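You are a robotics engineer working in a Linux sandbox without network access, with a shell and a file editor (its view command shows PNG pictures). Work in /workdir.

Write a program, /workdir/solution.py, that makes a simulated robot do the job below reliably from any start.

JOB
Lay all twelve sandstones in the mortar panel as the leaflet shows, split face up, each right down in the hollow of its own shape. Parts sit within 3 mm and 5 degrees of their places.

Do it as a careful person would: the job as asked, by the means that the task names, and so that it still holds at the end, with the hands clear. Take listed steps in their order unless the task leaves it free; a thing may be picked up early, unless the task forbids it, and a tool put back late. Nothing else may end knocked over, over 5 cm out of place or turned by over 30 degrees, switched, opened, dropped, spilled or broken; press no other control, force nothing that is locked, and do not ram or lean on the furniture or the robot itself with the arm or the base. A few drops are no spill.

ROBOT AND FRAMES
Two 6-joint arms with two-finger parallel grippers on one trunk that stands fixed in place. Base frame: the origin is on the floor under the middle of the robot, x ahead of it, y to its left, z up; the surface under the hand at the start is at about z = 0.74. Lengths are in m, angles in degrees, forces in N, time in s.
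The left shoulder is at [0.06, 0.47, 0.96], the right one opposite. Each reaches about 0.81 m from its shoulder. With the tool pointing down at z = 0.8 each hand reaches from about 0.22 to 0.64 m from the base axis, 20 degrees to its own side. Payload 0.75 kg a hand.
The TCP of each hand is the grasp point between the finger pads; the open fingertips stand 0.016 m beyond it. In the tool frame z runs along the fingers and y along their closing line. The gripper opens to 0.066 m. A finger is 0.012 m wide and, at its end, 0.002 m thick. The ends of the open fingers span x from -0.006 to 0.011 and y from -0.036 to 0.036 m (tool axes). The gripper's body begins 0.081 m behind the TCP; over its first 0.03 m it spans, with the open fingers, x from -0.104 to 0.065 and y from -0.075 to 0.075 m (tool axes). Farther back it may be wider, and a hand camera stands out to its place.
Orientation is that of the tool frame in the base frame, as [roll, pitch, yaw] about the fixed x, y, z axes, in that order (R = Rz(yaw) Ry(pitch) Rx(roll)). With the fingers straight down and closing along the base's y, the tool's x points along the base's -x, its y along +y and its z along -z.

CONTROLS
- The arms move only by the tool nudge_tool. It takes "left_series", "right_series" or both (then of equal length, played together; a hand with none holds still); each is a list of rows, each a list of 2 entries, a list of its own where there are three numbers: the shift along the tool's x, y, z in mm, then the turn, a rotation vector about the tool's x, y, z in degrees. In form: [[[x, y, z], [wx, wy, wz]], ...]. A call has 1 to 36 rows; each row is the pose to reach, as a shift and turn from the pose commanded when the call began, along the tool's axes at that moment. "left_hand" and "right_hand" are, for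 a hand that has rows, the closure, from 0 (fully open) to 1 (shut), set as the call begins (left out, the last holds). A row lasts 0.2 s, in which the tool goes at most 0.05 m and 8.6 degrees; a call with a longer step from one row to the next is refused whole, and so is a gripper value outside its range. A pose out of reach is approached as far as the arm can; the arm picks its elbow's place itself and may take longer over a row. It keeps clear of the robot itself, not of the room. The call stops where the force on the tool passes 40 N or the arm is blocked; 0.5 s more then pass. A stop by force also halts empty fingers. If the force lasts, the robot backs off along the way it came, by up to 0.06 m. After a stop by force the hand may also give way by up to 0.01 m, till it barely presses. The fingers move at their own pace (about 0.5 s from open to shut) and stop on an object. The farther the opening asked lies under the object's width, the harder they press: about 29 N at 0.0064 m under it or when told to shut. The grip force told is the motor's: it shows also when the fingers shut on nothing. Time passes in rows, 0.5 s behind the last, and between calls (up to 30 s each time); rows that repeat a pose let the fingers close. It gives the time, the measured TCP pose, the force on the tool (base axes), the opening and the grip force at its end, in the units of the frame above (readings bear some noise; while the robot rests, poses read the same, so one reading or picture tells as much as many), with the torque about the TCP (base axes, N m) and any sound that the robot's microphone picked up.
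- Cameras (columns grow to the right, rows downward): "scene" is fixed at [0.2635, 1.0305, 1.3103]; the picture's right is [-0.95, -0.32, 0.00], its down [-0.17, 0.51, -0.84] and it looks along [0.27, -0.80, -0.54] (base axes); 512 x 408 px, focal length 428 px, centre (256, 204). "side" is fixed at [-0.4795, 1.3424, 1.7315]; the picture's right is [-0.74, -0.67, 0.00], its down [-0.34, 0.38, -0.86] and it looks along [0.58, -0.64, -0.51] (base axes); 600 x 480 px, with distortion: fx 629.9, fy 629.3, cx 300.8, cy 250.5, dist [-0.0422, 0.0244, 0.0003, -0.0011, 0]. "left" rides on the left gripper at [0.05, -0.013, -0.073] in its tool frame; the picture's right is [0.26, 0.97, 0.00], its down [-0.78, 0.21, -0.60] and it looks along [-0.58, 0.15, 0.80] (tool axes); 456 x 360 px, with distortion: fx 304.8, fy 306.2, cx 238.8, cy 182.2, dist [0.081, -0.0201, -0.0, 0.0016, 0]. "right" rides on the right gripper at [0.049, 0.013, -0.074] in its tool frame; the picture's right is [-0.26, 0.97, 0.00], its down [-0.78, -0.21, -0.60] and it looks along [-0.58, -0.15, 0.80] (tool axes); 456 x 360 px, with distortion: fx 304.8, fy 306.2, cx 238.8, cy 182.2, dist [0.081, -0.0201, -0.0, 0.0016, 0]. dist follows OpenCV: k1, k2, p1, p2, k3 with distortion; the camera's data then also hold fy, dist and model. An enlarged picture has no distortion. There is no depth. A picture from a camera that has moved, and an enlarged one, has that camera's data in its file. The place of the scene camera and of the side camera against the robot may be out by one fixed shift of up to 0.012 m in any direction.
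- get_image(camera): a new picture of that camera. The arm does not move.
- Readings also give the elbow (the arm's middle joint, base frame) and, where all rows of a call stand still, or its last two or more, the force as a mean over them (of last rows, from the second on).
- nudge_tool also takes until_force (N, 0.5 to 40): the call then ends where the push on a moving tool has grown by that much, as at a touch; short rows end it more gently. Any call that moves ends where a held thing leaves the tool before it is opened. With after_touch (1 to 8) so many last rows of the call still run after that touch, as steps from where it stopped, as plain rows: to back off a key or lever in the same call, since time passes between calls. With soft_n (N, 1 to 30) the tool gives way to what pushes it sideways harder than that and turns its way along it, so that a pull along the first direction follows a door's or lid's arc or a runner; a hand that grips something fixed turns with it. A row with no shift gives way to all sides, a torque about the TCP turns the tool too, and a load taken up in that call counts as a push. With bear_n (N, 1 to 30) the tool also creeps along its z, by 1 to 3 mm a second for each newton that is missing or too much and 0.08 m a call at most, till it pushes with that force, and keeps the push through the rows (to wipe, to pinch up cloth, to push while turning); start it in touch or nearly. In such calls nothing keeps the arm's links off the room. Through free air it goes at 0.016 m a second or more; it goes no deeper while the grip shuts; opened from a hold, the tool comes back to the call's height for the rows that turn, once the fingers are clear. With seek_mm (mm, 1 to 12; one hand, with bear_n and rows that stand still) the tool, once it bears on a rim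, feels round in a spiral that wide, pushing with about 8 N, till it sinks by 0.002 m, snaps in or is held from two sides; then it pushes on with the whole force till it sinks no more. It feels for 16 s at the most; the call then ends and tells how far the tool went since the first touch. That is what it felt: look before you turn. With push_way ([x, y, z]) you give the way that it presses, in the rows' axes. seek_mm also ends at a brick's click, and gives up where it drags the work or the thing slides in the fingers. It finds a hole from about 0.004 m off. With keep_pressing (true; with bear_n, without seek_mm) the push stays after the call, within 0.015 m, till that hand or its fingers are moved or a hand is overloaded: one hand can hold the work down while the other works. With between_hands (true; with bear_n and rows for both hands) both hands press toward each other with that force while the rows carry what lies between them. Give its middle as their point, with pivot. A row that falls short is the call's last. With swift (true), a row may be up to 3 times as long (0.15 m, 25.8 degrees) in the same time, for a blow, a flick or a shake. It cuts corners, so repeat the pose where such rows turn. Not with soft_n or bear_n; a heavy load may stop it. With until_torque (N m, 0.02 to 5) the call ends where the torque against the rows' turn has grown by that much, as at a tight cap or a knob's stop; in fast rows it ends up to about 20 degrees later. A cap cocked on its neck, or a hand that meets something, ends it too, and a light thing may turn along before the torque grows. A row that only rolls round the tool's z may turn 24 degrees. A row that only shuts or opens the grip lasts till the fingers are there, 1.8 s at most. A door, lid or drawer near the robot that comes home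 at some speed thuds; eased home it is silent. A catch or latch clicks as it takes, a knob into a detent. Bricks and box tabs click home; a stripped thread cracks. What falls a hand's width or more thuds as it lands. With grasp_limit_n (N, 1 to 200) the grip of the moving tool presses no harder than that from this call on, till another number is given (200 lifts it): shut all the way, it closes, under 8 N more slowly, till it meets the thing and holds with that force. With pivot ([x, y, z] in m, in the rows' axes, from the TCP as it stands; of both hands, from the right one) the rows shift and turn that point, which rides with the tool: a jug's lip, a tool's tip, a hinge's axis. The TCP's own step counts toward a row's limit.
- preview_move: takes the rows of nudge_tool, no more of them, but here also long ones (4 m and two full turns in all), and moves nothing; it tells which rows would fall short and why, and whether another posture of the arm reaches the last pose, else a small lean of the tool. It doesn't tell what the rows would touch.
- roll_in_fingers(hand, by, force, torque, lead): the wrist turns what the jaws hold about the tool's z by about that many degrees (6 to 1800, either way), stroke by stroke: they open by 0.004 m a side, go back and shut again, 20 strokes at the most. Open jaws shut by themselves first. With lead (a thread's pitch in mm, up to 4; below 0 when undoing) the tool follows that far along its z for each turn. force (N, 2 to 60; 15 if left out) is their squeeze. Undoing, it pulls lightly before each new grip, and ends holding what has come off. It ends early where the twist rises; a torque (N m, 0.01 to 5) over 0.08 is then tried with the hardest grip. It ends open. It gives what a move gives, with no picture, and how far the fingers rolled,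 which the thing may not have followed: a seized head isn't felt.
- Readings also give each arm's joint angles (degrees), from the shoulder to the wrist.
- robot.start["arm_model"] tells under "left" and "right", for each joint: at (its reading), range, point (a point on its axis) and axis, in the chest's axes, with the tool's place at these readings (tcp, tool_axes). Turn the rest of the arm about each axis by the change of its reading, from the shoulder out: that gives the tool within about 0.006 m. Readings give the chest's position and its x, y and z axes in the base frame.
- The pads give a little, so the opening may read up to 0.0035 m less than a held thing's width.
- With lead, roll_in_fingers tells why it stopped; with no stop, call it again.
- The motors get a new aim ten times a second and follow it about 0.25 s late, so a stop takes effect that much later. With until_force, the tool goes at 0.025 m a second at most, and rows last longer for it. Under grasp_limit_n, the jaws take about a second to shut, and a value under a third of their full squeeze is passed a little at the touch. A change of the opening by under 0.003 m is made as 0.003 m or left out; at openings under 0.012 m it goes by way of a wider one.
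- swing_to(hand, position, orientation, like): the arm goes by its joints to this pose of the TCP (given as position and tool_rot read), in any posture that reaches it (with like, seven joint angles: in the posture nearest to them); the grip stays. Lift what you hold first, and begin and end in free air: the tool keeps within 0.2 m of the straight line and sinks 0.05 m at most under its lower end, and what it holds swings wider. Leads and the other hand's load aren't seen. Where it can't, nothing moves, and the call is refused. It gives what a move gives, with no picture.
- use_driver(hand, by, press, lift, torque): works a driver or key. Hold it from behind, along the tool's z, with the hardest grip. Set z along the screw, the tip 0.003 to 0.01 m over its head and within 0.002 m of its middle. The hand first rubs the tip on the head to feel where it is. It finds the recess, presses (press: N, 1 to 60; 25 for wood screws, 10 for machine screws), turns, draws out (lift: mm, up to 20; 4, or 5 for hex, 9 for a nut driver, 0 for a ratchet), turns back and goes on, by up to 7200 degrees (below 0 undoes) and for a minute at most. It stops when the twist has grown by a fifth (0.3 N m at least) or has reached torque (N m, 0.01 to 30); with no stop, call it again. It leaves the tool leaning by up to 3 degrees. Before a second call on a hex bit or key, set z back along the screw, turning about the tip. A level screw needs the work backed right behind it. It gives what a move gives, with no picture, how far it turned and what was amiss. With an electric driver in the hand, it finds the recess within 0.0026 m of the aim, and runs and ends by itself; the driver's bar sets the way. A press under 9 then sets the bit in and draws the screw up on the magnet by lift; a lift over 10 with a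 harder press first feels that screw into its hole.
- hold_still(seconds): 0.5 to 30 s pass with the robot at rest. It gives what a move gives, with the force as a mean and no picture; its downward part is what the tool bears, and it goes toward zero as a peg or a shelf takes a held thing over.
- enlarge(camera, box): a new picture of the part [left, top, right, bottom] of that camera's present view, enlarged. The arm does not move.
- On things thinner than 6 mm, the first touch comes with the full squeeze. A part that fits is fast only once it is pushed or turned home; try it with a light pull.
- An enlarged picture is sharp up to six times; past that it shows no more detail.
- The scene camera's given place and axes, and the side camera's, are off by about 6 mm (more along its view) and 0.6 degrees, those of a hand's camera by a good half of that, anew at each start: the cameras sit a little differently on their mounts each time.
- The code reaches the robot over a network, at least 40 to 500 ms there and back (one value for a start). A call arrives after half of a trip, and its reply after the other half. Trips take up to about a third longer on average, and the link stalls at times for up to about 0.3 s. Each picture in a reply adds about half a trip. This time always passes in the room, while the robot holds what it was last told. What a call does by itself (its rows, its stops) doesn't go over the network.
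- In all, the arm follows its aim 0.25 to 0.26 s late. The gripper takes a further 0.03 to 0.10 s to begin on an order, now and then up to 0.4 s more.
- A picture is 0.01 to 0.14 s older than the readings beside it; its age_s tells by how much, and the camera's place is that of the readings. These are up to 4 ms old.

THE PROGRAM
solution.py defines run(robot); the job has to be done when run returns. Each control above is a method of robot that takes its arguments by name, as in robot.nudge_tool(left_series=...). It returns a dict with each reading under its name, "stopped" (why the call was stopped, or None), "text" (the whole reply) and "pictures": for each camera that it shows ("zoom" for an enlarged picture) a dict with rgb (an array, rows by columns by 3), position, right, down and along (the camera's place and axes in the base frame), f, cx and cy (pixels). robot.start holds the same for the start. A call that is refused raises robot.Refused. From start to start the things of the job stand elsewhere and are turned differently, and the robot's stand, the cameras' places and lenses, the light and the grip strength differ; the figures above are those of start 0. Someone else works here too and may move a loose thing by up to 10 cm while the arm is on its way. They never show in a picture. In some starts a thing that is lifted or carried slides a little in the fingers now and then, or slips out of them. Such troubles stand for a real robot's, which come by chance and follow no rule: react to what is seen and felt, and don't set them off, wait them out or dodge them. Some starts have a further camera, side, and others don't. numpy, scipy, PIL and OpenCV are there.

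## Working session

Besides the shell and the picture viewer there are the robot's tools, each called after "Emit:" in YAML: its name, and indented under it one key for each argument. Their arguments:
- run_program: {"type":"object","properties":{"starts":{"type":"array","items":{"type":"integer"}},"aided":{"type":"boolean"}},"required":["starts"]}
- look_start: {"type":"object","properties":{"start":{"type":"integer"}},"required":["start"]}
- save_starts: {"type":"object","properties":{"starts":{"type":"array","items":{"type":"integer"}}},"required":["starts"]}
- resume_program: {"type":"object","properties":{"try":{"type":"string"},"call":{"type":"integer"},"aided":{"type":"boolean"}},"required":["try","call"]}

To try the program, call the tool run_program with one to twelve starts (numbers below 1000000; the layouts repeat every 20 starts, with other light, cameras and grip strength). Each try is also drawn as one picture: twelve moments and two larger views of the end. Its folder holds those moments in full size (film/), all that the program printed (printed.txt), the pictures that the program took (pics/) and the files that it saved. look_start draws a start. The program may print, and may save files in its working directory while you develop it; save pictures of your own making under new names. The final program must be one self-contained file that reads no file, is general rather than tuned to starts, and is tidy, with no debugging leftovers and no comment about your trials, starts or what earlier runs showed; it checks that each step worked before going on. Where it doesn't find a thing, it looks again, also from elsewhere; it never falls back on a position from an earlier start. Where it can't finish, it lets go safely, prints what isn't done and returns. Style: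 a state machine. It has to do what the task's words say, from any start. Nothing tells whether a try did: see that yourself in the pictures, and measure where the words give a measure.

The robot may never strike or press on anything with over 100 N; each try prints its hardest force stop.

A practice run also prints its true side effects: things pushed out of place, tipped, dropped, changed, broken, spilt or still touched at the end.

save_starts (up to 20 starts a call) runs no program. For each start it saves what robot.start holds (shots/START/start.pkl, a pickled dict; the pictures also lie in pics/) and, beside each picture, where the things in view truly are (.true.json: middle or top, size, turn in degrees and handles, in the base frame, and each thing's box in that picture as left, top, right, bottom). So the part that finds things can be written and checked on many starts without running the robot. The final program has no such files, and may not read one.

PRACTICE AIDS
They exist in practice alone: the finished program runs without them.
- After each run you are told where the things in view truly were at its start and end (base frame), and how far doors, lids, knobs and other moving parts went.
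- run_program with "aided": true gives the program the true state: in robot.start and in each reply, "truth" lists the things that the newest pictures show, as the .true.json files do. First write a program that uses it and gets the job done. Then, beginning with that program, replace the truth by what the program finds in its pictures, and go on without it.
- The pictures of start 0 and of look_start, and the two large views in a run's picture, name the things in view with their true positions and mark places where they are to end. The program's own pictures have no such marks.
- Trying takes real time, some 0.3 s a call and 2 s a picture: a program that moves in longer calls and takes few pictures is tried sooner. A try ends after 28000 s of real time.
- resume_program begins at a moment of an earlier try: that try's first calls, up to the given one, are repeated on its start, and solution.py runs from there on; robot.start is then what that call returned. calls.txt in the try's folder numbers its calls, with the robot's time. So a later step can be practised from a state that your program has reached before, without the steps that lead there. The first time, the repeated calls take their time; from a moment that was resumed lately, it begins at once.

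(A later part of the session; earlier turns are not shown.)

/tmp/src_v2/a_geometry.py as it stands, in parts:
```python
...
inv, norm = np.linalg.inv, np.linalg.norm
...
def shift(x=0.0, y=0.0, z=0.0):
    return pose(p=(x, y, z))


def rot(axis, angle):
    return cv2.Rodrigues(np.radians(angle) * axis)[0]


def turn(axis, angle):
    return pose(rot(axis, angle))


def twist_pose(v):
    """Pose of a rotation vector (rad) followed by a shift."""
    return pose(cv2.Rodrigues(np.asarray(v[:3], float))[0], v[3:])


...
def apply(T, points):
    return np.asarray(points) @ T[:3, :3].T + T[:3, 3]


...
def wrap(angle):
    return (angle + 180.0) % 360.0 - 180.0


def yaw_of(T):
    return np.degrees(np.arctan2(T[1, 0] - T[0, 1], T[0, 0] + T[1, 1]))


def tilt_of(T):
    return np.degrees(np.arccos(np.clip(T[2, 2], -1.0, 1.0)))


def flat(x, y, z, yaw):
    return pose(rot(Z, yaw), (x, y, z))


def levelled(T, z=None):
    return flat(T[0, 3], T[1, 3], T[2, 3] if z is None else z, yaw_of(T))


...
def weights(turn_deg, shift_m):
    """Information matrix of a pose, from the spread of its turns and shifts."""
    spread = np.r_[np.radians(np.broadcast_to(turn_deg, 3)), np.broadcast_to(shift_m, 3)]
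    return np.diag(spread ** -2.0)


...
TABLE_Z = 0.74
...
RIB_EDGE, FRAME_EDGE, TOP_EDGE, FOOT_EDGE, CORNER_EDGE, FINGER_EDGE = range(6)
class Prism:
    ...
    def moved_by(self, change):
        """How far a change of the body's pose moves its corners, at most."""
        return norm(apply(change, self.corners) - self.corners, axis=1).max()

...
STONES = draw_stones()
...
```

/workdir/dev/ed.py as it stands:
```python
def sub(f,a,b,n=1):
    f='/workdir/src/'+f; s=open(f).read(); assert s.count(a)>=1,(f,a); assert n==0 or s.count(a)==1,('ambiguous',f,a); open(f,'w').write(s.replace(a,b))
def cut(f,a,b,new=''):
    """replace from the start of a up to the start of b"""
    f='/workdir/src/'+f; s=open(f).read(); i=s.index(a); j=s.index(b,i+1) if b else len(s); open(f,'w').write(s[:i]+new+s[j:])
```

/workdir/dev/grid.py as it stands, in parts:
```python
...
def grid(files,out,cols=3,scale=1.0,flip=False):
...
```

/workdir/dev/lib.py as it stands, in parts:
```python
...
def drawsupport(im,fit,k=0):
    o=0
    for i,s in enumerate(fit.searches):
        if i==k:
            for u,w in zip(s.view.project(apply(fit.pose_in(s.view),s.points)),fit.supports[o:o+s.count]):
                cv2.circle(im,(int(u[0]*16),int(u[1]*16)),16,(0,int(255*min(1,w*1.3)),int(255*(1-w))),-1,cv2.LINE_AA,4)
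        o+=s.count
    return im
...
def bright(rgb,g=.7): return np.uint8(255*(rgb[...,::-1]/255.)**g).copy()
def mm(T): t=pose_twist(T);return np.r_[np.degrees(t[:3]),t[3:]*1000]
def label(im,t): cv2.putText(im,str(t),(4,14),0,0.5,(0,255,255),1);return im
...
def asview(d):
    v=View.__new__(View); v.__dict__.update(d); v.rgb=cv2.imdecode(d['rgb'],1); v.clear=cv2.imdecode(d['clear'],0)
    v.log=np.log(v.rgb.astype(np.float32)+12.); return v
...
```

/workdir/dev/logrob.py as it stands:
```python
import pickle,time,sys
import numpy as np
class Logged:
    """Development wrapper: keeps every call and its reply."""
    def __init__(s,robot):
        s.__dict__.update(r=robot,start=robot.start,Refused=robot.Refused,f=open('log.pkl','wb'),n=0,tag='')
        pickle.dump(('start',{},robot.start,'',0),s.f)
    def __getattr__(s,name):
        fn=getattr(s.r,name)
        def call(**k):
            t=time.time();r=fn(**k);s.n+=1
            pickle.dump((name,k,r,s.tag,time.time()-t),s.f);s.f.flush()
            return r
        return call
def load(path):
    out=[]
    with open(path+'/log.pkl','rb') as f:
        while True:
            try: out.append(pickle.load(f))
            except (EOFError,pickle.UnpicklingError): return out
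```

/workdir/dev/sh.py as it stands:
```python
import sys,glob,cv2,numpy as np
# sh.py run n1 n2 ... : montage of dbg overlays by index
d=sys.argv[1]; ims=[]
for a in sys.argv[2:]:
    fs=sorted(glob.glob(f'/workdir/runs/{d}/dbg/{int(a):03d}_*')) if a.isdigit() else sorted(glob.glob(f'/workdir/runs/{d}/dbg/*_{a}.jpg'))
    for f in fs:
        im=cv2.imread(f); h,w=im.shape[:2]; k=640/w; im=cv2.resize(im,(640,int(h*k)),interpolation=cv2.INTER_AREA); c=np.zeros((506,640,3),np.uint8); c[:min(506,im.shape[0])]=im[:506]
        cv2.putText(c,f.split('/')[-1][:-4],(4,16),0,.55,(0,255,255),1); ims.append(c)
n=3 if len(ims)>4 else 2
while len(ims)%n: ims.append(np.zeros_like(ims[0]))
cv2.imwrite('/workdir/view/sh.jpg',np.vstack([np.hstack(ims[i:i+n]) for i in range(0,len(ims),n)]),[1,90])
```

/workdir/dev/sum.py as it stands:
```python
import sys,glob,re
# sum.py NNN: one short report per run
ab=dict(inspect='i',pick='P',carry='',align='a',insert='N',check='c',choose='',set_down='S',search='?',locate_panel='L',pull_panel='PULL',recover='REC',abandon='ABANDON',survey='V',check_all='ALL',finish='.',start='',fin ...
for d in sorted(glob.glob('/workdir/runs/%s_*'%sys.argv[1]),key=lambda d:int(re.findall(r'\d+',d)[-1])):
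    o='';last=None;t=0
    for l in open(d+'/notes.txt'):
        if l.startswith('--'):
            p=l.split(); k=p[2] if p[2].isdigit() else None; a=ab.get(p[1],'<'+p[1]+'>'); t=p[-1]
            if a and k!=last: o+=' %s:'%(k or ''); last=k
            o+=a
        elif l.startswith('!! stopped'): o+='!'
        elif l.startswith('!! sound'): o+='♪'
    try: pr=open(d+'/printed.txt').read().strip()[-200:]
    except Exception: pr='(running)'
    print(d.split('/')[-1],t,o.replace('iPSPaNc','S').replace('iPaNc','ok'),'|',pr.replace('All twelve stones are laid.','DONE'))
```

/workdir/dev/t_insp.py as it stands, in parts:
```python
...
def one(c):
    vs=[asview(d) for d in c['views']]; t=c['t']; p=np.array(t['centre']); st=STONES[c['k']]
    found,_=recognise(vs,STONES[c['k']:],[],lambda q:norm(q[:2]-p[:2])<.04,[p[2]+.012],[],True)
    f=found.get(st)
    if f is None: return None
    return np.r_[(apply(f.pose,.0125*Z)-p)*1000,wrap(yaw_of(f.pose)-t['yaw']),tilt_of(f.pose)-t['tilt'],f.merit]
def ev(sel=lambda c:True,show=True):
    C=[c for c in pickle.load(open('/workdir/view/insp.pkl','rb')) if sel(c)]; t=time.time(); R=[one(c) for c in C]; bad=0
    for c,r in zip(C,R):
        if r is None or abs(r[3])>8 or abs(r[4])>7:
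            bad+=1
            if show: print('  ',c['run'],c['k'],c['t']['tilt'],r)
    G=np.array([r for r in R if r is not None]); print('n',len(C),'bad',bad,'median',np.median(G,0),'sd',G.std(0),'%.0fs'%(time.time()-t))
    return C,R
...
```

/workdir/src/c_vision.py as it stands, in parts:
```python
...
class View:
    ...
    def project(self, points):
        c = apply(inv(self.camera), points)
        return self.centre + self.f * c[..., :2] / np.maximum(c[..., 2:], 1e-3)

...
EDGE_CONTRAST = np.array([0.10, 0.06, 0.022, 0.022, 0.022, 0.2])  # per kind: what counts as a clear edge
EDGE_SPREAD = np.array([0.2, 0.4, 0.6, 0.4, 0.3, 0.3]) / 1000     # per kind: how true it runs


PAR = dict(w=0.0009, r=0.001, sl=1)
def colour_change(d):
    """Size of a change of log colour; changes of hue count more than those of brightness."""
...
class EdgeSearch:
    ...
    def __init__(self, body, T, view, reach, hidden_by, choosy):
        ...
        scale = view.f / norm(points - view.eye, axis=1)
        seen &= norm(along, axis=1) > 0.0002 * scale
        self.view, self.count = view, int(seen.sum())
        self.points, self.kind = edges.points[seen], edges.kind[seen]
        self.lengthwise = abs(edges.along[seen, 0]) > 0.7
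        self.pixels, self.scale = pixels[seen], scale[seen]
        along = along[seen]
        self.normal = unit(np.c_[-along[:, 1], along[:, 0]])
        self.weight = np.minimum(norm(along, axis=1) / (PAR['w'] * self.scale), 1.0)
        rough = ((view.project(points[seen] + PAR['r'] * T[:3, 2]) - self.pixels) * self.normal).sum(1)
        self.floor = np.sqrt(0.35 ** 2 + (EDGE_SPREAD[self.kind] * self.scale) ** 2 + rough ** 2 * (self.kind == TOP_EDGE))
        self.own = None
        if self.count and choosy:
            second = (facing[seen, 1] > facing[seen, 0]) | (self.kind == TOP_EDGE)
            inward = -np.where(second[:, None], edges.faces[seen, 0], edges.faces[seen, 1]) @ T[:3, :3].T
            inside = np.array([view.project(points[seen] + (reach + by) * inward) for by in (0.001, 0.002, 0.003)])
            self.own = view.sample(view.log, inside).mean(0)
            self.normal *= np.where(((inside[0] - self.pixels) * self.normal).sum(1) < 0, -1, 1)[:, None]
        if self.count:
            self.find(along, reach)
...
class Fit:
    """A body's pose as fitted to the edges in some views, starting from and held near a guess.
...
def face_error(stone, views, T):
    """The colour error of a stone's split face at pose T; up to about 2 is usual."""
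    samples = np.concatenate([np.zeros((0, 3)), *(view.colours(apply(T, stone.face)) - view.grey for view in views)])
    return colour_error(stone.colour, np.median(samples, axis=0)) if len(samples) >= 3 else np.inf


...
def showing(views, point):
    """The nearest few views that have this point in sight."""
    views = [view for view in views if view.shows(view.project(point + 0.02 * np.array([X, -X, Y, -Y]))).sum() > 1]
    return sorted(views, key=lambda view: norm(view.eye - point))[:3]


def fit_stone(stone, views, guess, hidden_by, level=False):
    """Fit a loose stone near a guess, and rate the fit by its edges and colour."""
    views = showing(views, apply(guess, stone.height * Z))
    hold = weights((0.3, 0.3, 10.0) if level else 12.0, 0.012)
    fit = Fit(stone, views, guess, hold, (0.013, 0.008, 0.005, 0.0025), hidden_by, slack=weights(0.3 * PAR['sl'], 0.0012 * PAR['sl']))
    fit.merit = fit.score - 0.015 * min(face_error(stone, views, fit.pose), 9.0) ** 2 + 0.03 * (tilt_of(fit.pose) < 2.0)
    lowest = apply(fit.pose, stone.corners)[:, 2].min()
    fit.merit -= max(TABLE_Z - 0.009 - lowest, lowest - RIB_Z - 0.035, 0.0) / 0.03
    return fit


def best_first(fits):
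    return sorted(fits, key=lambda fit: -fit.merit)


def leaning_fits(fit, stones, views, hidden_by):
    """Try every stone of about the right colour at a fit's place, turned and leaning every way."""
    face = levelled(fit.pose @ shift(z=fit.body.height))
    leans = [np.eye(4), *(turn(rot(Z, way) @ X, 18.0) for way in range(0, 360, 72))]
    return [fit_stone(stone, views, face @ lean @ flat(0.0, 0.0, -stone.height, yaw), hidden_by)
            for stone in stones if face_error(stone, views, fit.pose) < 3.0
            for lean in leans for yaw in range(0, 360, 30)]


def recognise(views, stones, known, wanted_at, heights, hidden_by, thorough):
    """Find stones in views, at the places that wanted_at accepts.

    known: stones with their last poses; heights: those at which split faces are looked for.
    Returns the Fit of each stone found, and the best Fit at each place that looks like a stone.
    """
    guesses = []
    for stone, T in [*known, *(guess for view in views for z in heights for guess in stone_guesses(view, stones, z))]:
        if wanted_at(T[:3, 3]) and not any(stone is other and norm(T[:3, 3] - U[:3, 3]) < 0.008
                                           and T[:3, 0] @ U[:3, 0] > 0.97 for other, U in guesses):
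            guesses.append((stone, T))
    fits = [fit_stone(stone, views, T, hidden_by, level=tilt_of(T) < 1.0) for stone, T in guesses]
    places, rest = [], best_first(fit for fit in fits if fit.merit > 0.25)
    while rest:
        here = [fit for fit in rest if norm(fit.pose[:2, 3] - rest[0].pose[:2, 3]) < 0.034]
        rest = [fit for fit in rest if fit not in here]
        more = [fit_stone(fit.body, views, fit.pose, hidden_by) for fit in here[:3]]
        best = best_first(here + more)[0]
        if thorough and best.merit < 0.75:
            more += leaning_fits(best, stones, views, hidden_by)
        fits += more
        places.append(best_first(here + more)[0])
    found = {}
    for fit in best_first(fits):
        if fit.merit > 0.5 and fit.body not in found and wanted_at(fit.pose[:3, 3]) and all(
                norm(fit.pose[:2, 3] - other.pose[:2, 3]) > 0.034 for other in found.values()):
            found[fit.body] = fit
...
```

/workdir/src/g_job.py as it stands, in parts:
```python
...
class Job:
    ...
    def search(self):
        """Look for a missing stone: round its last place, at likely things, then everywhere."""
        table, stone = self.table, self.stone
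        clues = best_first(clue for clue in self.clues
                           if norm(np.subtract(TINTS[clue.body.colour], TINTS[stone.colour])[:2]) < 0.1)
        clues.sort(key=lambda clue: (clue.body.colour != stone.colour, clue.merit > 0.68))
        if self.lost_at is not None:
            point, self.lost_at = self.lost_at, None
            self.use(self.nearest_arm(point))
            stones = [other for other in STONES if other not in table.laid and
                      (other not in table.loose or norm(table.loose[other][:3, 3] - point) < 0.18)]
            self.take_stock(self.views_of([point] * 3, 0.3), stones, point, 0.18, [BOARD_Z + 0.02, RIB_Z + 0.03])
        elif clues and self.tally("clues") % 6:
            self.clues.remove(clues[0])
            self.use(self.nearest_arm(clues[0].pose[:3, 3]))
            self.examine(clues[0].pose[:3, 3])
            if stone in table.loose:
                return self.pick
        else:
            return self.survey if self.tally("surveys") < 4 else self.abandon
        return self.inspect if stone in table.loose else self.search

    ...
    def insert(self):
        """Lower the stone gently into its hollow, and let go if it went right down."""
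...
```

```bash
cd /workdir/dev; python - <<'E'
from ed import *
sub('c_vision.py',"PAR = dict(w=0.0009, r=0.001, sl=1)\n","")
sub('c_vision.py',"""EDGE_SPREAD = np.array([0.2, 0.4, 0.6, 0.4, 0.3, 0.3]) / 1000     # per kind: how true it runs
""","""EDGE_SPREAD = np.array([0.2, 0.4, 0.6, 0.4, 0.3, 0.3]) / 1000     # per kind: how true it runs
ROUGHNESS = 0.0012                                                # of a split face's height
""")
sub('c_vision.py',"(PAR['w'] * self.scale)","(0.0009 * self.scale)")
sub('c_vision.py',"""        rough = ((view.project(points[seen] + PAR['r'] * T[:3, 2]) - self.pixels) * self.normal).sum(1)
        self.floor = np.sqrt(0.35 ** 2 + (EDGE_SPREAD[self.kind] * self.scale) ** 2 + rough ** 2 * (self.kind == TOP_EDGE))
""","""        rough = ((view.project(points[seen] + ROUGHNESS * T[:3, 2]) - self.pixels) * self.normal).sum(1)
        self.floor = np.hypot(np.hypot(0.35, EDGE_SPREAD[self.kind] * self.scale), rough * (self.kind == TOP_EDGE))
""")
sub('c_vision.py',"slack=weights(0.3 * PAR['sl'], 0.0012 * PAR['sl'])","slack=weights(0.3, 0.0012)")
E
python - <<'E'
import sys; sys.path.insert(0,'/workdir/dev')
from t_insp import *
C=pickle.load(open('/workdir/view/insp.pkl','rb'))
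ims=[]
for c in C:
    if c['t']['tilt']>20:
        print(c['run'],c['k'],c['t'])
        for d in c['views']:
            v=asview(d); ims.append(label(bright(v.rgb),'%s k%d t%d'%(c['run'],c['k'],c['t']['tilt'])))
print([ (c['run'],c['k'],c['t']['tilt']) for c in C if c['t']['tilt']>4])
cv2.imwrite('/workdir/view/a.jpg',grid(ims[:12],4))
E
cat grid.py; cat truth.py
```

```text
011_start1 3 {'name': 'orange sandstone', 'centre': [0.39, -0.109, 0.762], 'size': [0.058, 0.047, 0.026], 'yaw': 73.0, 'tilt': 24, 'foot_top_z': [0.738, 0.787], 'box': [-4, -11, 16, 30]}
011_start10 7 {'name': 'cream sandstone', 'centre': [0.651, 0.364, 0.76], 'size': [0.079, 0.038, 0.025], 'yaw': -166.0, 'tilt': 32, 'foot_top_z': [0.74, 0.781], 'box': [279, 250, 307, 290]}
011_start14 0 {'name': 'brown sandstone', 'centre': [0.675, -0.156, 0.762], 'size': [0.077, 0.047, 0.026], 'yaw': -89.0, 'tilt': 26, 'foot_top_z': [0.74, 0.784]}
011_start3 6 {'name': 'yellow sandstone', 'centre': [0.381, 0.545, 0.76], 'size': [0.065, 0.038, 0.024], 'yaw': 153.0, 'tilt': 22, 'foot_top_z': [0.735, 0.786]}
011_start7 1 {'name': 'yellow sandstone', 'centre': [0.381, 0.396, 0.762], 'size': [0.072, 0.047, 0.024], 'yaw': -105.0, 'tilt': 21, 'foot_top_z': [0.74, 0.785], 'box': [454, 86, 481, 146]}
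014_start14 0 {'name': 'brown sandstone', 'centre': [0.675, -0.156, 0.762], 'size': [0.077, 0.047, 0.026], 'yaw': -89.0, 'tilt': 26, 'foot_top_z': [0.74, 0.784]}
[('010_start0', 10, 14), ('010_start0', 11, 17), ('010_start2', 1, 12), ('011_start1', 3, 24), ('011_start10', 6, 19), ('011_start10', 7, 32), ('011_start13', 6, 17), ('011_start13', 8, 15), ('011_start14', 0, 26), ('011_start14', 11, 18), ('011_start3', 6, 22), ('011_start3', 10, 16), ('011_start4', 6, 17), ('011_start4', 11, 17), ('011_start5', 1, 13), ('011_start6', 0, 16), ('011_start6', 4, 18), ('011_start7', 0, 17), ('011_start7', 1, 21), ('011_start7', 6, 16), ('011_start7', 11, 16), ('011_start8', 10, 16), ('013_start6', 0, 16), ('014_start14', 0, 26)]
import sys,cv2,numpy as np
def grid(files,out,cols=3,scale=1.0,flip=False):
    ims=[]
    for f in files:
        im=cv2.imread(f) if isinstance(f,str) else f
        if scale!=1: im=cv2.resize(im,None,fx=scale,fy=scale,interpolation=cv2.INTER_CUBIC if scale>1 else cv2.INTER_AREA)
        if flip: im=im[::-1,::-1].copy()
        if isinstance(f,str): cv2.putText(im,f.split('/')[-1][:-4],(4,14),0,0.45,(0,255,255),1)
        ims.append(im)
    H=max(i.shape[0] for i in ims);W=max(i.shape[1] for i in ims)
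    rows=(len(ims)+cols-1)//cols
    can=np.zeros((rows*H,cols*W,3),np.uint8)
    for k,im in enumerate(ims):
        can[(k//cols)*H:(k//cols)*H+im.shape[0],(k%cols)*W:(k%cols)*W+im.shape[1]]=im
    cv2.imwrite(out,can)
if __name__=='__main__':
    grid(sys.argv[4:],sys.argv[1],int(sys.argv[2]),float(sys.argv[3]))
import json,pickle,glob,numpy as np
SIZES=[(77,47),(72,47),(106,47),(58,47),(63,38),(107,38),(65,38),(79,38),(96,56),(65,56),(84,56),(67,56)]
def sid(t): return SIZES.index((round(t['size'][0]*1000),round(t['size'][1]*1000)))
def truth(i):
    out={}
    for f in glob.glob(f'/workdir/shots/{i}/pics/*.true.json'):
        for t in json.load(open(f))['things']:
            out[sid(t) if t['name'].endswith('sandstone') else t['name']]=t
    return outTraceback (most recent call last):
  File "<stdin>", line 11, in <module>
  File "/workdir/dev/grid.py", line 15, in grid
    cv2.imwrite(out,can)
    ~~~~~~~~~~~^^^^^^^^^
cv2.error: OpenCV(4.12.0) :-1: error: (-5:Bad argument) in function 'imwrite'
> Overload resolution failed:
>  - Expected 'filename' to be a str or path-like object
>  - Expected 'filename' to be a str or path-like object
```

```bash
cd /workdir/dev; python - <<'E'
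import sys; sys.path.insert(0,'/workdir/dev')
from t_insp import *
C=pickle.load(open('/workdir/view/insp.pkl','rb'))
ims=[]
for c in C:
    if (c['run'],c['k']) in (('011_start10',7),('011_start14',0),('014_start14',0)):
        vs=[asview(d) for d in c['views']]; p=np.array(c['t']['centre'])
        found,_=recognise(vs,STONES[c['k']:],[],lambda q:norm(q[:2]-p[:2])<.04,[p[2]+.012],[],True); f=found[STONES[c['k']]]
        for i,v in enumerate(vs):
            im=bright(v.rgb); 
            for j,s in enumerate(f.searches):
                if s.view is v: drawsupport(im,f,j)
            ims.append(label(im,'%s k%d t%d'%(c['run'],c['k'],c['t']['tilt'])))
grid(ims,'/workdir/view/a.jpg',2)
E
```

```text
(no output)
```

View /workdir/view/a.jpg

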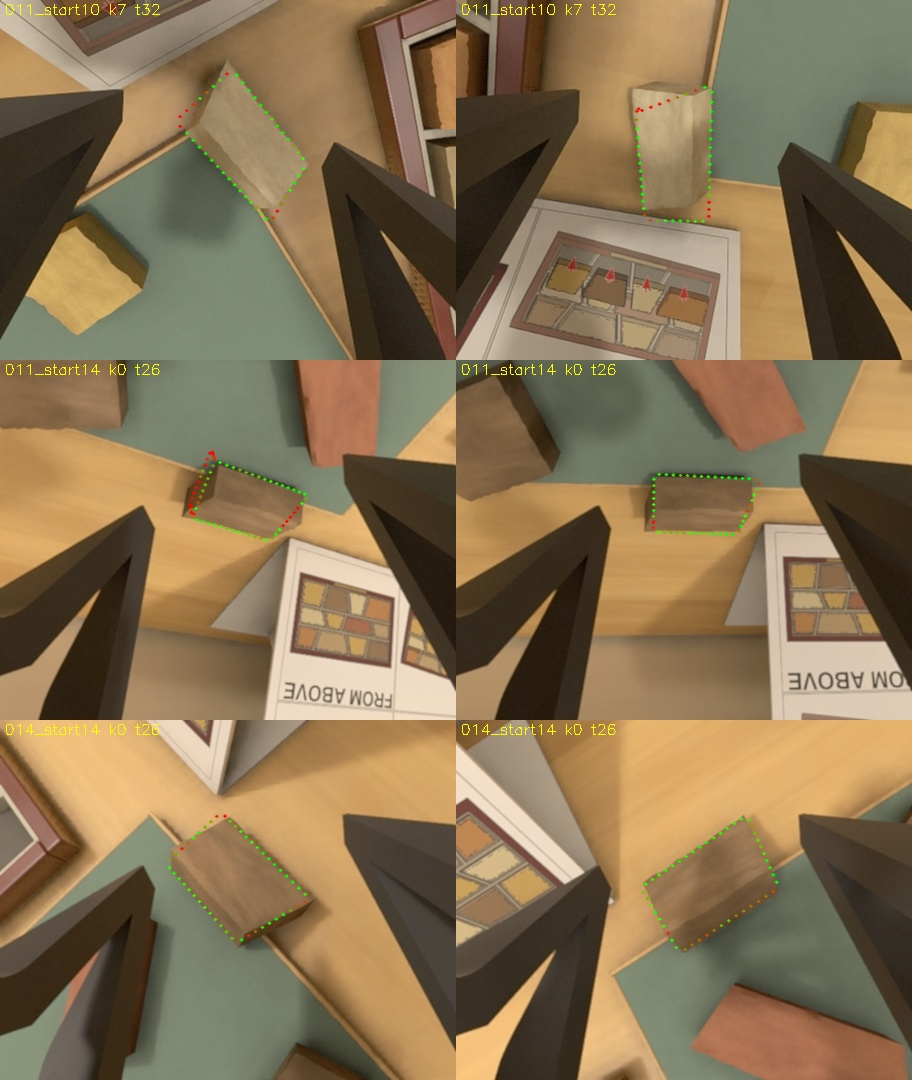

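```bash
cd /workdir/dev; python - <<'E'
from ed import *
cut('c_vision.py','def leaning_fits','def recognise','''def leaning_fits(fit, stones, views, hidden_by):
    """Try every stone of about the right colour at a fit's place, turned and leaning every way."""
    middle = levelled(fit.pose @ shift(z=fit.body.height / 2))
    leans = [turn(X, angle) for angle in (-30, -15, 0, 15, 30)] + [turn(Y, angle) for angle in (-16, 16)]
    return [fit_stone(stone, views, middle @ turn(Z, yaw) @ lean @ shift(z=-stone.height / 2), hidden_by)
            for stone in stones if face_error(stone, views, fit.pose) < 3.0
            for lean in leans for yaw in range(0, 360, 30)]


''')
sub('c_vision.py',"best.merit < 0.75","best.merit < 0.8")
sub('g_job.py',"clue.merit > 0.68","clue.merit > 0.75")
E
export OMP_NUM_THREADS=1 OPENBLAS_NUM_THREADS=1; python -c "
import cv2; cv2.setNumThreads(1)
from t_insp import *
C,R=ev(lambda c:c['t']['tilt']>4)
for c,r in zip(C,R): print(c['run'],c['k'],c['t']['tilt'],r)
" 
```

```text
   011_start10 7 32 [  -7.94    8.57   10.43 -178.97  -23.3     0.64]
   011_start14 0 26 None
n 24 bad 2 median [ 0.32  1.56 -0.12 -0.16 -2.06  0.81] sd [ 6.06  3.47  3.   36.49  4.58  0.05] 52s
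010_start0 10 14 [ 1.27 -1.49 -3.78 -1.05 -1.77  0.81]
010_start0 11 17 [ 5.08  0.87 -0.95 -0.99 -1.87  0.81]
010_start2 1 12 [10.26 -5.01  0.68  0.58 -0.22  0.87]
011_start1 3 24 [15.23  3.25  0.39 -1.04 -2.06  0.82]
011_start10 6 19 [-6.15  1.56  0.27  1.32 -3.51  0.81]
011_start10 7 32 [  -7.94    8.57   10.43 -178.97  -23.3     0.64]
011_start13 6 17 [ 8.44  1.09 -0.5  -1.35 -0.85  0.81]
011_start13 8 15 [13.6  -2.79  1.12  0.64 -0.14  0.86]
011_start14 0 26 None
011_start14 11 18 [-3.05  2.87 -0.12 -0.16 -1.67  0.75]
011_start3 6 22 [-7.14  2.16  1.64  2.14 -3.27  0.79]
011_start3 10 16 [-2.69  2.21 -0.4   0.38  0.34  0.9 ]
011_start4 6 17 [-3.95  3.08 -1.16 -0.06 -5.47  0.83]
011_start4 11 17 [-1.79  5.79 -2.54 -0.77 -2.17  0.81]
011_start5 1 13 [ 0.32 -3.41  0.17  0.45 -2.86  0.87]
011_start6 0 16 [-1.66  4.15 -1.54 -0.13  0.06  0.82]
011_start6 4 18 [-5.41  6.52  0.69 -1.83 -0.56  0.79]
011_start7 0 17 [ 1.05  1.31 -5.1  -0.67 -2.64  0.72]
011_start7 1 21 [-1.24 -0.15  0.75 -0.62 -2.87  0.82]
011_start7 6 16 [ 1.29  0.53  0.39  0.35 -2.54  0.81]
011_start7 11 16 [ 2.32 -4.45  0.02  0.75 -0.84  0.83]
011_start8 10 16 [ 0.77  1.18 -3.85 -1.55 -3.55  0.78]
013_start6 0 16 [-1.77  4.26 -1.47 -0.31 -0.42  0.77]
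014_start14 0 26 [ 2.48  6.69 -5.36  1.16 -2.2   0.8 ]
```

```bash
cd /workdir/dev; export OMP_NUM_THREADS=1 OPENBLAS_NUM_THREADS=1; python - <<'E'
import cv2; cv2.setNumThreads(1)
from t_insp import *
C=pickle.load(open('/workdir/view/insp.pkl','rb'))
ims=[]
rng=np.random.default_rng(0)
for c in C:
    if (c['run'],c['k']) in (('011_start10',7),('011_start14',0)):
        vs=[asview(d) for d in c['views']]; p=np.array(c['t']['centre']); st=STONES[c['k']]
        F=[]
        for i in range(400):
            T=flat(*(p+rng.normal(0,.005,3)),c['t']['yaw']+rng.normal(0,8))@turn(rot(Z,rng.uniform(0,360))@X,c['t']['tilt'])@shift(z=-.0125)
            F.append(fit_stone(st,vs,T,[]))
        F=best_first(F)
        for f in F[:4]: print(c['run'],'%.2f %.2f col %.1f'%(f.merit,f.score,face_error(st,vs,f.pose)),(apply(f.pose,.0125*Z)-p)*1000,mm(inv(levelled(f.pose))@f.pose)[:3],wrap(yaw_of(f.pose)-c['t']['yaw']))
        print(sum(f.merit>F[0].merit-.04 for f in F))
        f=F[0]
        for i,v in enumerate(vs):
            im=bright(v.rgb); 
            for j,s in enumerate(f.searches):
                if s.view is v: drawsupport(im,f,j)
            ims.append(label(im,'%s k%d t%d'%(c['run'],c['k'],c['t']['tilt'])))
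grid(ims,'/workdir/view/a.jpg',2)
E
```

```text
011_start10 0.79 0.81 col 1.3 [-8.44  5.96 -0.89] [-29.36   0.67  -0.  ] 1.3481478493084467
011_start10 0.78 0.81 col 1.3 [-8.44  6.02 -0.89] [-29.39   0.6   -0.  ] 1.407610132421837
011_start10 0.78 0.81 col 1.3 [-8.5   5.96 -0.9 ] [-29.37   0.48   0.  ] 1.410828867178168
011_start10 0.78 0.81 col 1.3 [-8.43  5.93 -0.94] [-29.16   0.84  -0.  ] 1.3851166362683216
61
011_start14 0.87 0.87 col 0.6 [ 3.59  7.95 -1.33] [-25.21   0.59   0.  ] 1.6081427143888618
011_start14 0.81 0.82 col 0.8 [ 3.57  7.95 -1.29] [-25.73   1.21  -0.  ] 1.5621383299942124
011_start14 0.79 0.80 col 0.6 [ 3.97  7.86 -1.1 ] [-27.2    0.83  -0.  ] 1.1353692350497226
011_start14 0.78 0.80 col 0.8 [ 3.68  7.93 -1.24] [-25.82   1.67   0.  ] 1.4354011456190392
1
```

View /workdir/view/a.jpg

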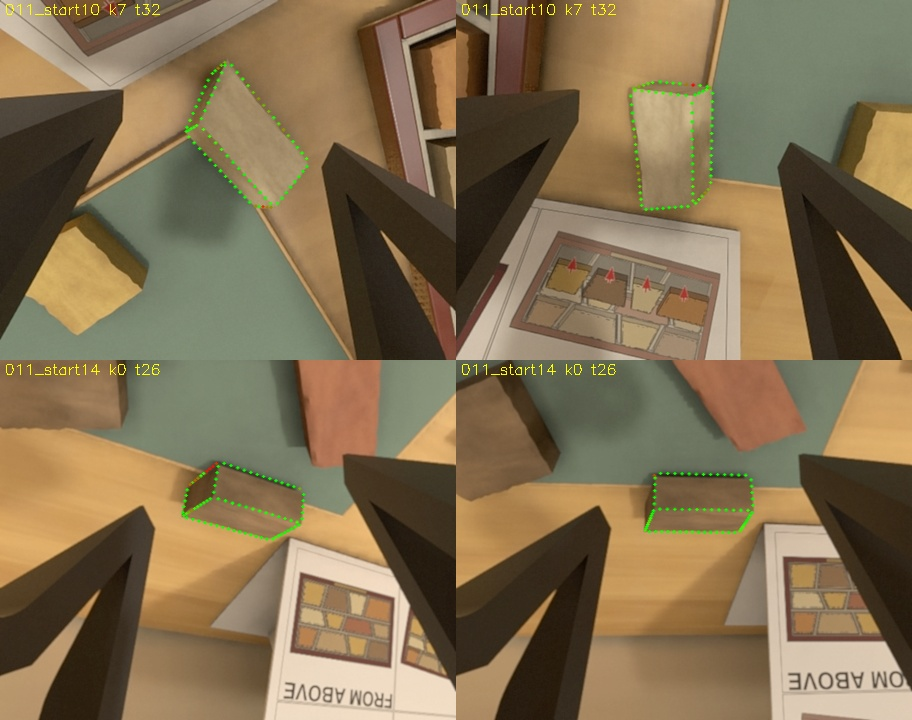

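```bash
cd /workdir/dev; python - <<'E'
from ed import *
cut('c_vision.py','def leaning_fits','def recognise','''def leaning_fits(fit, stones, views, hidden_by):
    """Try every stone of about the right colour at a fit's place, turned and leaning every way."""
    middle = levelled(fit.pose @ shift(z=fit.body.height / 2))
    middles = [middle] + [levelled(middle, z) for z in [TABLE_Z + 0.021] if abs(middle[2, 3] - z) > 0.005]
    leans = [turn(X, angle) for angle in (-30, -15, 0, 15, 30)] + [turn(Y, angle) for angle in (-16, 16)]
    return [fit_stone(stone, views, T @ turn(Z, yaw) @ lean @ shift(z=-stone.height / 2), hidden_by)
            for stone in stones if face_error(stone, views, fit.pose) < 3.0
            for T in middles for lean in leans for yaw in range(0, 360, 30)]


''')
E
export OMP_NUM_THREADS=1 OPENBLAS_NUM_THREADS=1; for h in 0 1; do python -c "
import cv2; cv2.setNumThreads(1)
from t_insp import *
C,R=ev(lambda c:c['k']%2==$h)
for c,r in zip(C,R):
    if r is not None and r[5]<.77: print(c['run'],c['k'],c['t']['tilt'],r)
" > /tmp/o$h.txt 2>&1 & done; wait; cat /tmp/o0.txt /tmp/o1.txt
```

```text
   011_start14 0 26 None
n 80 bad 1 median [ 0.82  1.15 -0.06  0.05  0.18  0.87] sd [5.77 3.03 1.78 0.71 1.83 0.05] 163s
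011_start7 0 17 [ 1.05  1.31 -5.1  -0.67 -2.64  0.72]
014_start18 10 0 [-2.07 -3.74 -2.49 -1.15  1.94  0.73]
   011_start10 7 32 [  -7.94    8.57   10.43 -178.97  -23.3     0.64]
n 72 bad 1 median [ 1.3   1.    0.3  -0.    0.2   0.88] sd [ 6.18  3.05  1.62 20.96  3.18  0.05] 54s
011_start10 7 32 [  -7.94    8.57   10.43 -178.97  -23.3     0.64]
011_start14 11 18 [-3.05  2.87 -0.12 -0.16 -1.67  0.75]
```

```bash
cd /workdir/dev; export OMP_NUM_THREADS=1 OPENBLAS_NUM_THREADS=1; python - <<'E'
import cv2; cv2.setNumThreads(1)
from t_insp import *
import lib
C=pickle.load(open('/workdir/view/insp.pkl','rb'))
old=lib.leaning_fits
def lf(fit,stones,views,h):
    print('seed',STONES.index(fit.body),'%.2f'%fit.merit,(apply(fit.pose,.0125*Z)-p)*1000,yaw_of(fit.pose),tilt_of(fit.pose),[ (STONES.index(s),round(face_error(s,views,fit.pose),1)) for s in stones])
    F=old(fit,stones,views,h)
    for f in best_first(F)[:5]: print('   ',STONES.index(f.body),'%.2f'%f.merit,(apply(f.pose,.0125*Z)-p)*1000,yaw_of(f.pose),tilt_of(f.pose))
    return F
lib.leaning_fits=lf
for c in C:
    if (c['run'],c['k']) in (('011_start10',7),('011_start14',0)):
        p=np.array(c['t']['centre']); print(c['t']['yaw'],one(c))
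E
```

```text
seed 7 0.64 [-7.37  7.85 10.08] 14.935921033692459 4.541668216624258 [(7, np.float64(1.1)), (8, np.float64(14.9)), (9, np.float64(1.9)), (10, np.float64(3.7)), (11, np.float64(13.9))]
    7 0.64 [-7.94  8.57 10.43] 15.028395465573576 8.702917167896786
    7 0.64 [-7.63  8.23  9.95] 14.891091859256814 6.490528846725555
    7 0.64 [-7.87  8.48 10.19] 14.994938621379537 8.24650071141113
    7 0.63 [-7.62  8.2   9.93] 14.915673058800914 6.687343599532264
    7 0.63 [-7.67  7.71  9.9 ] 15.111621524723095 6.976996065796711
seed 10 0.38 [ 15.49 -35.8   15.55] 15.143640548609541 0.15906922218178565 [(7, np.float64(5.4)), (8, np.float64(11.6)), (9, np.float64(4.5)), (10, np.float64(1.5)), (11, np.float64(12.3))]
    10 0.44 [ 15.06 -35.74  17.51] 14.784920311709413 6.508328791248565
    10 0.43 [ 16.23 -35.96  16.77] 14.912867349949767 11.105625764575496
    10 0.43 [ 17.76 -36.51  27.99] -165.22902665296658 10.360658620462528
    10 0.42 [ 18.31 -36.67  26.37] -164.98506740674202 8.118120605909974
    10 0.42 [ 14.44 -35.38  26.82] 15.830378556351306 8.338359205283323
-166.0 [  -7.94    8.57   10.43 -178.97  -23.3     0.64]
seed 0 0.54 [-11.23   6.41   4.51] -86.44851188074281 0.11625026382536041 [(0, np.float64(0.8)), (1, np.float64(13.8)), (2, np.float64(3.3)), (3, np.float64(12.4)), (4, np.float64(3.4)), (5, np.float64(11.1)), (6, np.float64(14.0)), (7, np.float64(4.1)), (8, np.float64(12.8)), (9, np.float64(4.5)), (10, np.float64(0.9)), (11, np.float64(14.2))]
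    10 0.76 [-0.03  8.56  4.41] -85.61326412286213 32.567019917017475
    0 0.75 [ 4.06  8.04 -0.93] -87.92758263873094 27.84036446367365
    0 0.75 [ 5.07  5.79 -2.91] 81.96969160429147 27.12453630284778
    10 0.67 [-0.    9.3   2.69] -82.74442082856207 31.828253036079467
    0 0.66 [ 1.55 12.27 -7.56] -80.33696469955177 15.706851275593412
-89.0 None
```

```bash
cd /workdir/dev; export OMP_NUM_THREADS=1 OPENBLAS_NUM_THREADS=1; python - <<'E'
import cv2; cv2.setNumThreads(1)
from t_insp import *
import lib
C=pickle.load(open('/workdir/view/insp.pkl','rb'))
rng=np.random.default_rng(0)
for name,reaches,hold in [('13',(0.013,0.008,0.005,0.0025),weights(12.,.012)),('8',(0.008,0.005,0.0025),weights(12.,.012)),('13 stiff',(0.013,0.008,0.005,0.0025),weights((4,4,12),.012)),('9 stiff',(0.009,0.006,0.004,0.0025),weights((4,4,12),.012))]:
  out=[]
  for c in C:
    if c['t']['tilt']>17:
        vs=[asview(d) for d in c['views']]; p=np.array(c['t']['centre']); st=STONES[c['k']]
        key=(c['run'],c['k'])
        if 'best' not in c:
            F=[]
            for i in range(150):
                T=flat(*(p+rng.normal(0,.005,3)),c['t']['yaw']+rng.normal(0,8))@turn(rot(Z,rng.uniform(0,360))@X,c['t']['tilt'])@shift(z=-.0125)
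                F.append(fit_stone(st,vs,T,[]))
            c['best']=best_first(F)[0].pose
        B=c['best']; ok=0; r2=np.random.default_rng(1)
        for i in range(40):
            T=B@shift(z=.0125)@twist_pose(np.r_[np.radians(r2.normal(0,[5,5,7])),r2.normal(0,.004,3)])@shift(z=-.0125)
            f=Fit(st,vs,T,hold,reaches,[],slack=weights(.3,.0012)); ok+=st.moved_by(inv(B)@f.pose)<.006
        out.append(int(ok))
  print(name,out,sum(out))
E
```

```text
13 [40, 40, 5, 39, 40, 40, 38, 40, 32] 314
8 [40, 39, 26, 35, 37, 38, 38, 40, 35] 328
13 stiff [39, 40, 38, 39, 40, 40, 39, 40, 40] 355
9 stiff [39, 40, 38, 38, 40, 40, 39, 40, 40] 354
```

```bash
cd /workdir/dev; python - <<'E'
from ed import *
cut('c_vision.py','def fit_stone','    fit.merit = ','''def fit_stone(stone, views, guess, hidden_by, lean):
    """Fit a loose stone near a guess, whose lean may be out by so much, and rate it by edges and colour."""
    views = showing(views, apply(guess, stone.height * Z))
    fit = Fit(stone, views, guess, weights((lean, lean, 11.0), 0.012), (0.013, 0.008, 0.005, 0.0025), hidden_by,
              slack=weights(0.3, 0.0012))
''')
sub('c_vision.py',"@ shift(z=-stone.height / 2), hidden_by)","@ shift(z=-stone.height / 2), hidden_by, 4.0)")
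sub('c_vision.py',"fit_stone(stone, views, T, hidden_by, level=tilt_of(T) < 1.0)","fit_stone(stone, views, T, hidden_by, 0.3 if tilt_of(T) < 1.0 else 4.0)")
sub('c_vision.py',"fit_stone(fit.body, views, fit.pose, hidden_by)","fit_stone(fit.body, views, fit.pose, hidden_by, 12.0)")
E
export OMP_NUM_THREADS=1 OPENBLAS_NUM_THREADS=1; for h in 0 1; do python -c "
import cv2; cv2.setNumThreads(1)
from t_insp import *
C,R=ev(lambda c:c['k']%2==$h)
for c,r in zip(C,R):
    if r is not None and (r[5]<.77 or abs(r[4])>4): print(c['run'],c['k'],c['t']['tilt'],r)
" > /tmp/o$h.txt 2>&1 & done; wait; cat /tmp/o0.txt /tmp/o1.txt
```

```text
   011_start14 0 26 None
n 80 bad 1 median [ 1.11  1.04 -0.11  0.06  0.17  0.87] sd [5.76 3.07 1.79 0.68 1.93 0.05] 157s
010_start0 0 0 [ 3.95 -1.85 -1.73  0.24  5.18  0.85]
011_start4 6 17 [-3.98  3.02 -1.1  -0.25 -5.86  0.81]
011_start6 6 0 [-3.97  3.73 -0.11 -0.01  4.32  0.83]
011_start7 0 17 [ 1.11  1.28 -5.2  -0.53 -2.87  0.72]
011_start8 10 16 [ 1.27  1.04 -3.98 -1.34 -4.42  0.8 ]
014_start18 10 0 [-2.09 -3.8  -2.51 -1.03  1.77  0.74]
n 72 bad 0 median [1.29 1.02 0.25 0.   0.19 0.87] sd [6.19 2.97 1.1  0.55 1.55 0.04] 56s
011_start1 5 0 [12.45  0.75  0.39 -0.27  5.91  0.84]
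011_start14 11 18 [-2.93  2.97 -0.13 -0.33 -1.99  0.74]
```

```bash
cd /workdir; python dev/sum.py 011; grep -n "locate_panel" runs/011_*/notes.txt | head -30
```

```text
011_start1 t=1328 FCV 0:S 1:ok 2:ok 3:iPSPaNaNc 4:S 5:S 6:ok 7:S 8:S 9:ok 10:S 11:?PSPaNcALL :. | DONE
011_start3 t=1362 FCV 0:S 1:ok 2:ok 3:iPSPaaNc 4:S 5:iPSPaNaaNc 6:??PaNc 7:ok 8:ok 9:ok 10:S 11:SALL 9:icALL :. | DONE
011_start4 t=1468 FCV 0:S 1:ok 2:ok 3:S 4:iPSPi?ok 5:iPS!REC?S 6:ok 7:ok 8:S 9:ok 10:S 11:SALL :. | DONE
011_start5 t=1312 FCV 0:S 1:ok 2:ok 3:iPaNaNaNc 4:S 5:S 6:iPaaNc 7:ok 8:S 9:ok 10:iPi?S 11:okALL :. | DONE
011_start6 t=1337 FCV 0:PULLLiPi?iPABANDON 1:ok 2:ok 3:iPaSPS 4:S 5:S 6:iPaaNc 7:ok 8:S 9:ok 10:S 11:okALL :. | Not laid: brown stone (row 1, place 1)
011_start7 t=1654 FCV 0:PULLLiPSPSPok 1:ok 2:ok 3:iPS 4:iPi?S 5:S 6:ok 7:S 8:iPSPok 9:ok 10:ok 11:iPaNaNcALL :. | DONE
011_start8 t=1765 FCV 0:PULLLPULLPULLiPSPaNaNaNaNaNaNSPaNaNaNaNaNaNSPaNaNaNaNc 1:ok 2:ok 3:ok 4:S 5:Sok 6:ok 7:ok 8:S 9:ok 10:?PSPSPaNc 11:okALL :. | DONE
011_start10 t=1599 FCV 0:S 1:ok 2:ok 3:S 4:S 5:S 6:ok 7:iPS 8:S 9:ok 10:S 11:SALL :. | DONE
011_start13 t=2305 FCV 0:????PSPaNc 1:iPiPok 2:ok 3:iPiPSP!REC?iPaSPaNc 4:iPSPaaNc 5:iPSP!REC?okok 6:??PaNc 7:ok 8:iPSPaaNcok 9:ok 10:iPSPaaLFLFLFLFLFLFLFLFLFLFLFLFLFLFLFLFLFLFLFLFLFLFLFLFLFLSPaaNcok 11:SALL :. | DONE
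011_start14 t=1340 FCV 0:PULLL??PABANDON 1:ok 2:ok 3:S 4:S 5:S 6:iPi?ok 7:ok 8:iPSPok 9:ok 10:iPRECS 11:SALL :. | Not laid: brown stone (row 1, place 1)
runs/011_start13/notes.txt:609:-- locate_panel 10 left t=1514
runs/011_start13/notes.txt:616:-- locate_panel 10 left t=1534
runs/011_start13/notes.txt:623:-- locate_panel 10 left t=1556
runs/011_start13/notes.txt:630:-- locate_panel 10 left t=1576
runs/011_start13/notes.txt:637:-- locate_panel 10 left t=1595
runs/011_start13/notes.txt:644:-- locate_panel 10 left t=1617
runs/011_start13/notes.txt:651:-- locate_panel 10 left t=1640
runs/011_start13/notes.txt:658:-- locate_panel 10 left t=1663
runs/011_start13/notes.txt:665:-- locate_panel 10 left t=1682
runs/011_start13/notes.txt:673:-- locate_panel 10 left t=1705
runs/011_start13/notes.txt:680:-- locate_panel 10 left t=1724
runs/011_start13/notes.txt:687:-- locate_panel 10 left t=1747
runs/011_start13/notes.txt:694:-- locate_panel 10 left t=1766
runs/011_start13/notes.txt:701:-- locate_panel 10 left t=1786
runs/011_start13/notes.txt:708:-- locate_panel 10 left t=1805
runs/011_start13/notes.txt:715:-- locate_panel 10 left t=1828
runs/011_start13/notes.txt:722:-- locate_panel 10 left t=1850
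runs/011_start13/notes.txt:729:-- locate_panel 10 left t=1869
runs/011_start13/notes.txt:736:-- locate_panel 10 left t=1888
runs/011_start13/notes.txt:743:-- locate_panel 10 left t=1908
runs/011_start13/notes.txt:751:-- locate_panel 10 left t=1926
runs/011_start13/notes.txt:758:-- locate_panel 10 left t=1946
runs/011_start13/notes.txt:765:-- locate_panel 10 left t=1965
runs/011_start13/notes.txt:772:-- locate_panel 10 left t=1988
runs/011_start13/notes.txt:779:-- locate_panel 10 left t=2011
runs/011_start13/notes.txt:786:-- locate_panel 10 left t=2033
runs/011_start14/notes.txt:67:-- locate_panel 0 left t=214
runs/011_start6/notes.txt:68:-- locate_panel 0 left t=222
runs/011_start7/notes.txt:68:-- locate_panel 0 left t=235
runs/011_start8/notes.txt:66:-- locate_panel 0 left t=239
```

```bash
cd /workdir; sed -n 596,630p runs/011_start13/notes.txt; ls runs/011_start13/dbg | grep -n "panel" | tail -12; grep -n -B12 -A6 "trouble" runs/011_start14/notes.txt | cut -c1-200
```

```text
   shut -0.5 [-0.1 -0.2  0.3 -0.1 -1.1  0. ]
     v170 call 670
   hold 0.69 0.66 30 col 1.8 [-0.9  0.6  0.1  0.3  0.  -1. ] open -0.5
-- carry 10 left t=1500
   lay cost 0.0 [ 0.5 -0.3 -0.1 -0.2 -1.5 15.9]
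-- align 10 left t=1512
     v171 call 674
   hold 0.64 0.62 30 col 1.9 [-0.3  5.3  2.5 -4.1  1.  -2.5] open -0.5
   panel 0.72 0.66 61 [-0.1 -0.1  0.1 -0.2  0.8  0.1]
-- align 10 left t=1514
     v172 call 676
   hold 0.66 0.65 23 col 2.0 [ -1.3 -47.6   2.6   4.7  -3.3  -5.9] open -0.5
   panel 0.55 0.33 64 [-0.1 -0.   0.1 -0.3  1.1 -0.2]
-- locate_panel 10 left t=1514
     v173 call 679
     v174 call 681
   panel search (0.3679150649709584, np.float64(0.3268893882869201), 236, array([-0. ,  0.3,  0.1,  0.8,  0.4,  0.4]))
   panel search (0.3347357431777333, np.float64(0.32675477231501965), 195, array([-1.1,  1.5,  0.1, -0.7,  2. , -1.2]))
-- find_panel 10 left t=1527
   panel search (0.4441991890457185, 127, array([0.5, 0.2, 0.8]))
-- locate_panel 10 left t=1534
     v175 call 685
     v176 call 687
   panel search (0.36387070105488406, np.float64(0.3339020935447518), 172, array([  1.2,   0.4,  -1.9,  43.2, -55.2,   1.1]))
   panel search (0.4099111123638672, np.float64(0.3844959231581171), 175, array([  0.1,   0.4,  -1.2,  43.7, -55.2,   0.5]))
-- find_panel 10 left t=1546
   panel search (0.6243500408864061, 136, array([0.5, 0.2, 0.8]))
-- locate_panel 10 left t=1556
     v177 call 692
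     v178 call 694
   panel search (0.38548843822882584, np.float64(0.34742908485755875), 230, array([ -0.4,   0.1,  -0.8, -19.4,  38.4,   0.1]))
   panel search (0.3564101636297117, np.float64(0.26053049559137387), 159, array([  1.8,  -1.1,  -1.3, -18.3,  45. , -10. ]))
-- find_panel 10 left t=1568
   panel search (0.6240239979587426, 136, array([0.5, 0.2, 0.8]))
-- locate_panel 10 left t=1576
192:191_panel_v232.jpg
193:192_panel_v233.jpg
199:198_panel_v236.jpg
200:199_panel_v237.jpg
201:200_panel_v238.jpg
212:211_panel_v246.jpg
213:212_panel_v247.jpg
214:213_panel_v248.jpg
217:216_panel_v249.jpg
218:217_panel_v250.jpg
219:218_panel_v251.jpg
220:219_panel_v252.jpg
416-   panel 0.86 0.83 203 [-0.2 -0.2 -0.2 -0.4 -0.   0.8]
417-   panel 0.79 0.78 160 [-0.  -0.  -0.   0.4 -0.   0.7]
418-   seat 9 0.81 0.78 96 col 0.9 [ 0.7 -2.   0.2 -0.4 -1.3 -0.2] top 0.8
419--- choose 9 left t=1065
420--- inspect 10 left t=1065
421-     v123 call 467
422-     v124 call 469
423-   found 10 0.70 [ 631.9 -281.8  751.4] yaw 114 tilt 4
424--- pick 10 right t=1081
425-   grip right p30 a6 h17 cost 1.9 lay 0.066 [ 28.4  64.3  41.5 -31.   76.2 101.8]
426-     v125 call 472
427-   pre 0.82 0.78 56 col 2.0 [ 0.9  0.3  0.1  0.9  0.8 -0.5]
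428:!! trouble Interrupted('out of reach')
429--- recover 10 right t=1094
430--- choose 10 right t=1098
431--- inspect 10 right t=1098
432-     v126 call 478
433-     v127 call 480
434-   found 10 0.67 [ 631.  -283.5  750.9] yaw 114 tilt 0
```

```bash
cd /workdir; grep -n "^ *47[0-6]" runs/011_start14/calls.txt | cut -c1-400; python dev/sh.py 011_start13 $(ls runs/011_start13/dbg | grep -n "v17[0-4]\." | cut -d: -f2 | cut -d_ -f1 | tr '\n' ' ')
```

```text
470:470 1089.1 s nudge_tool
471:471 1091.1 s nudge_tool
472:472 1091.2 s enlarge
473:473 1093.5 s nudge_tool
474:474 1095.7 s nudge_tool
475:475 1096.5 s swing_to
476:476 1097.9 s nudge_tool
```

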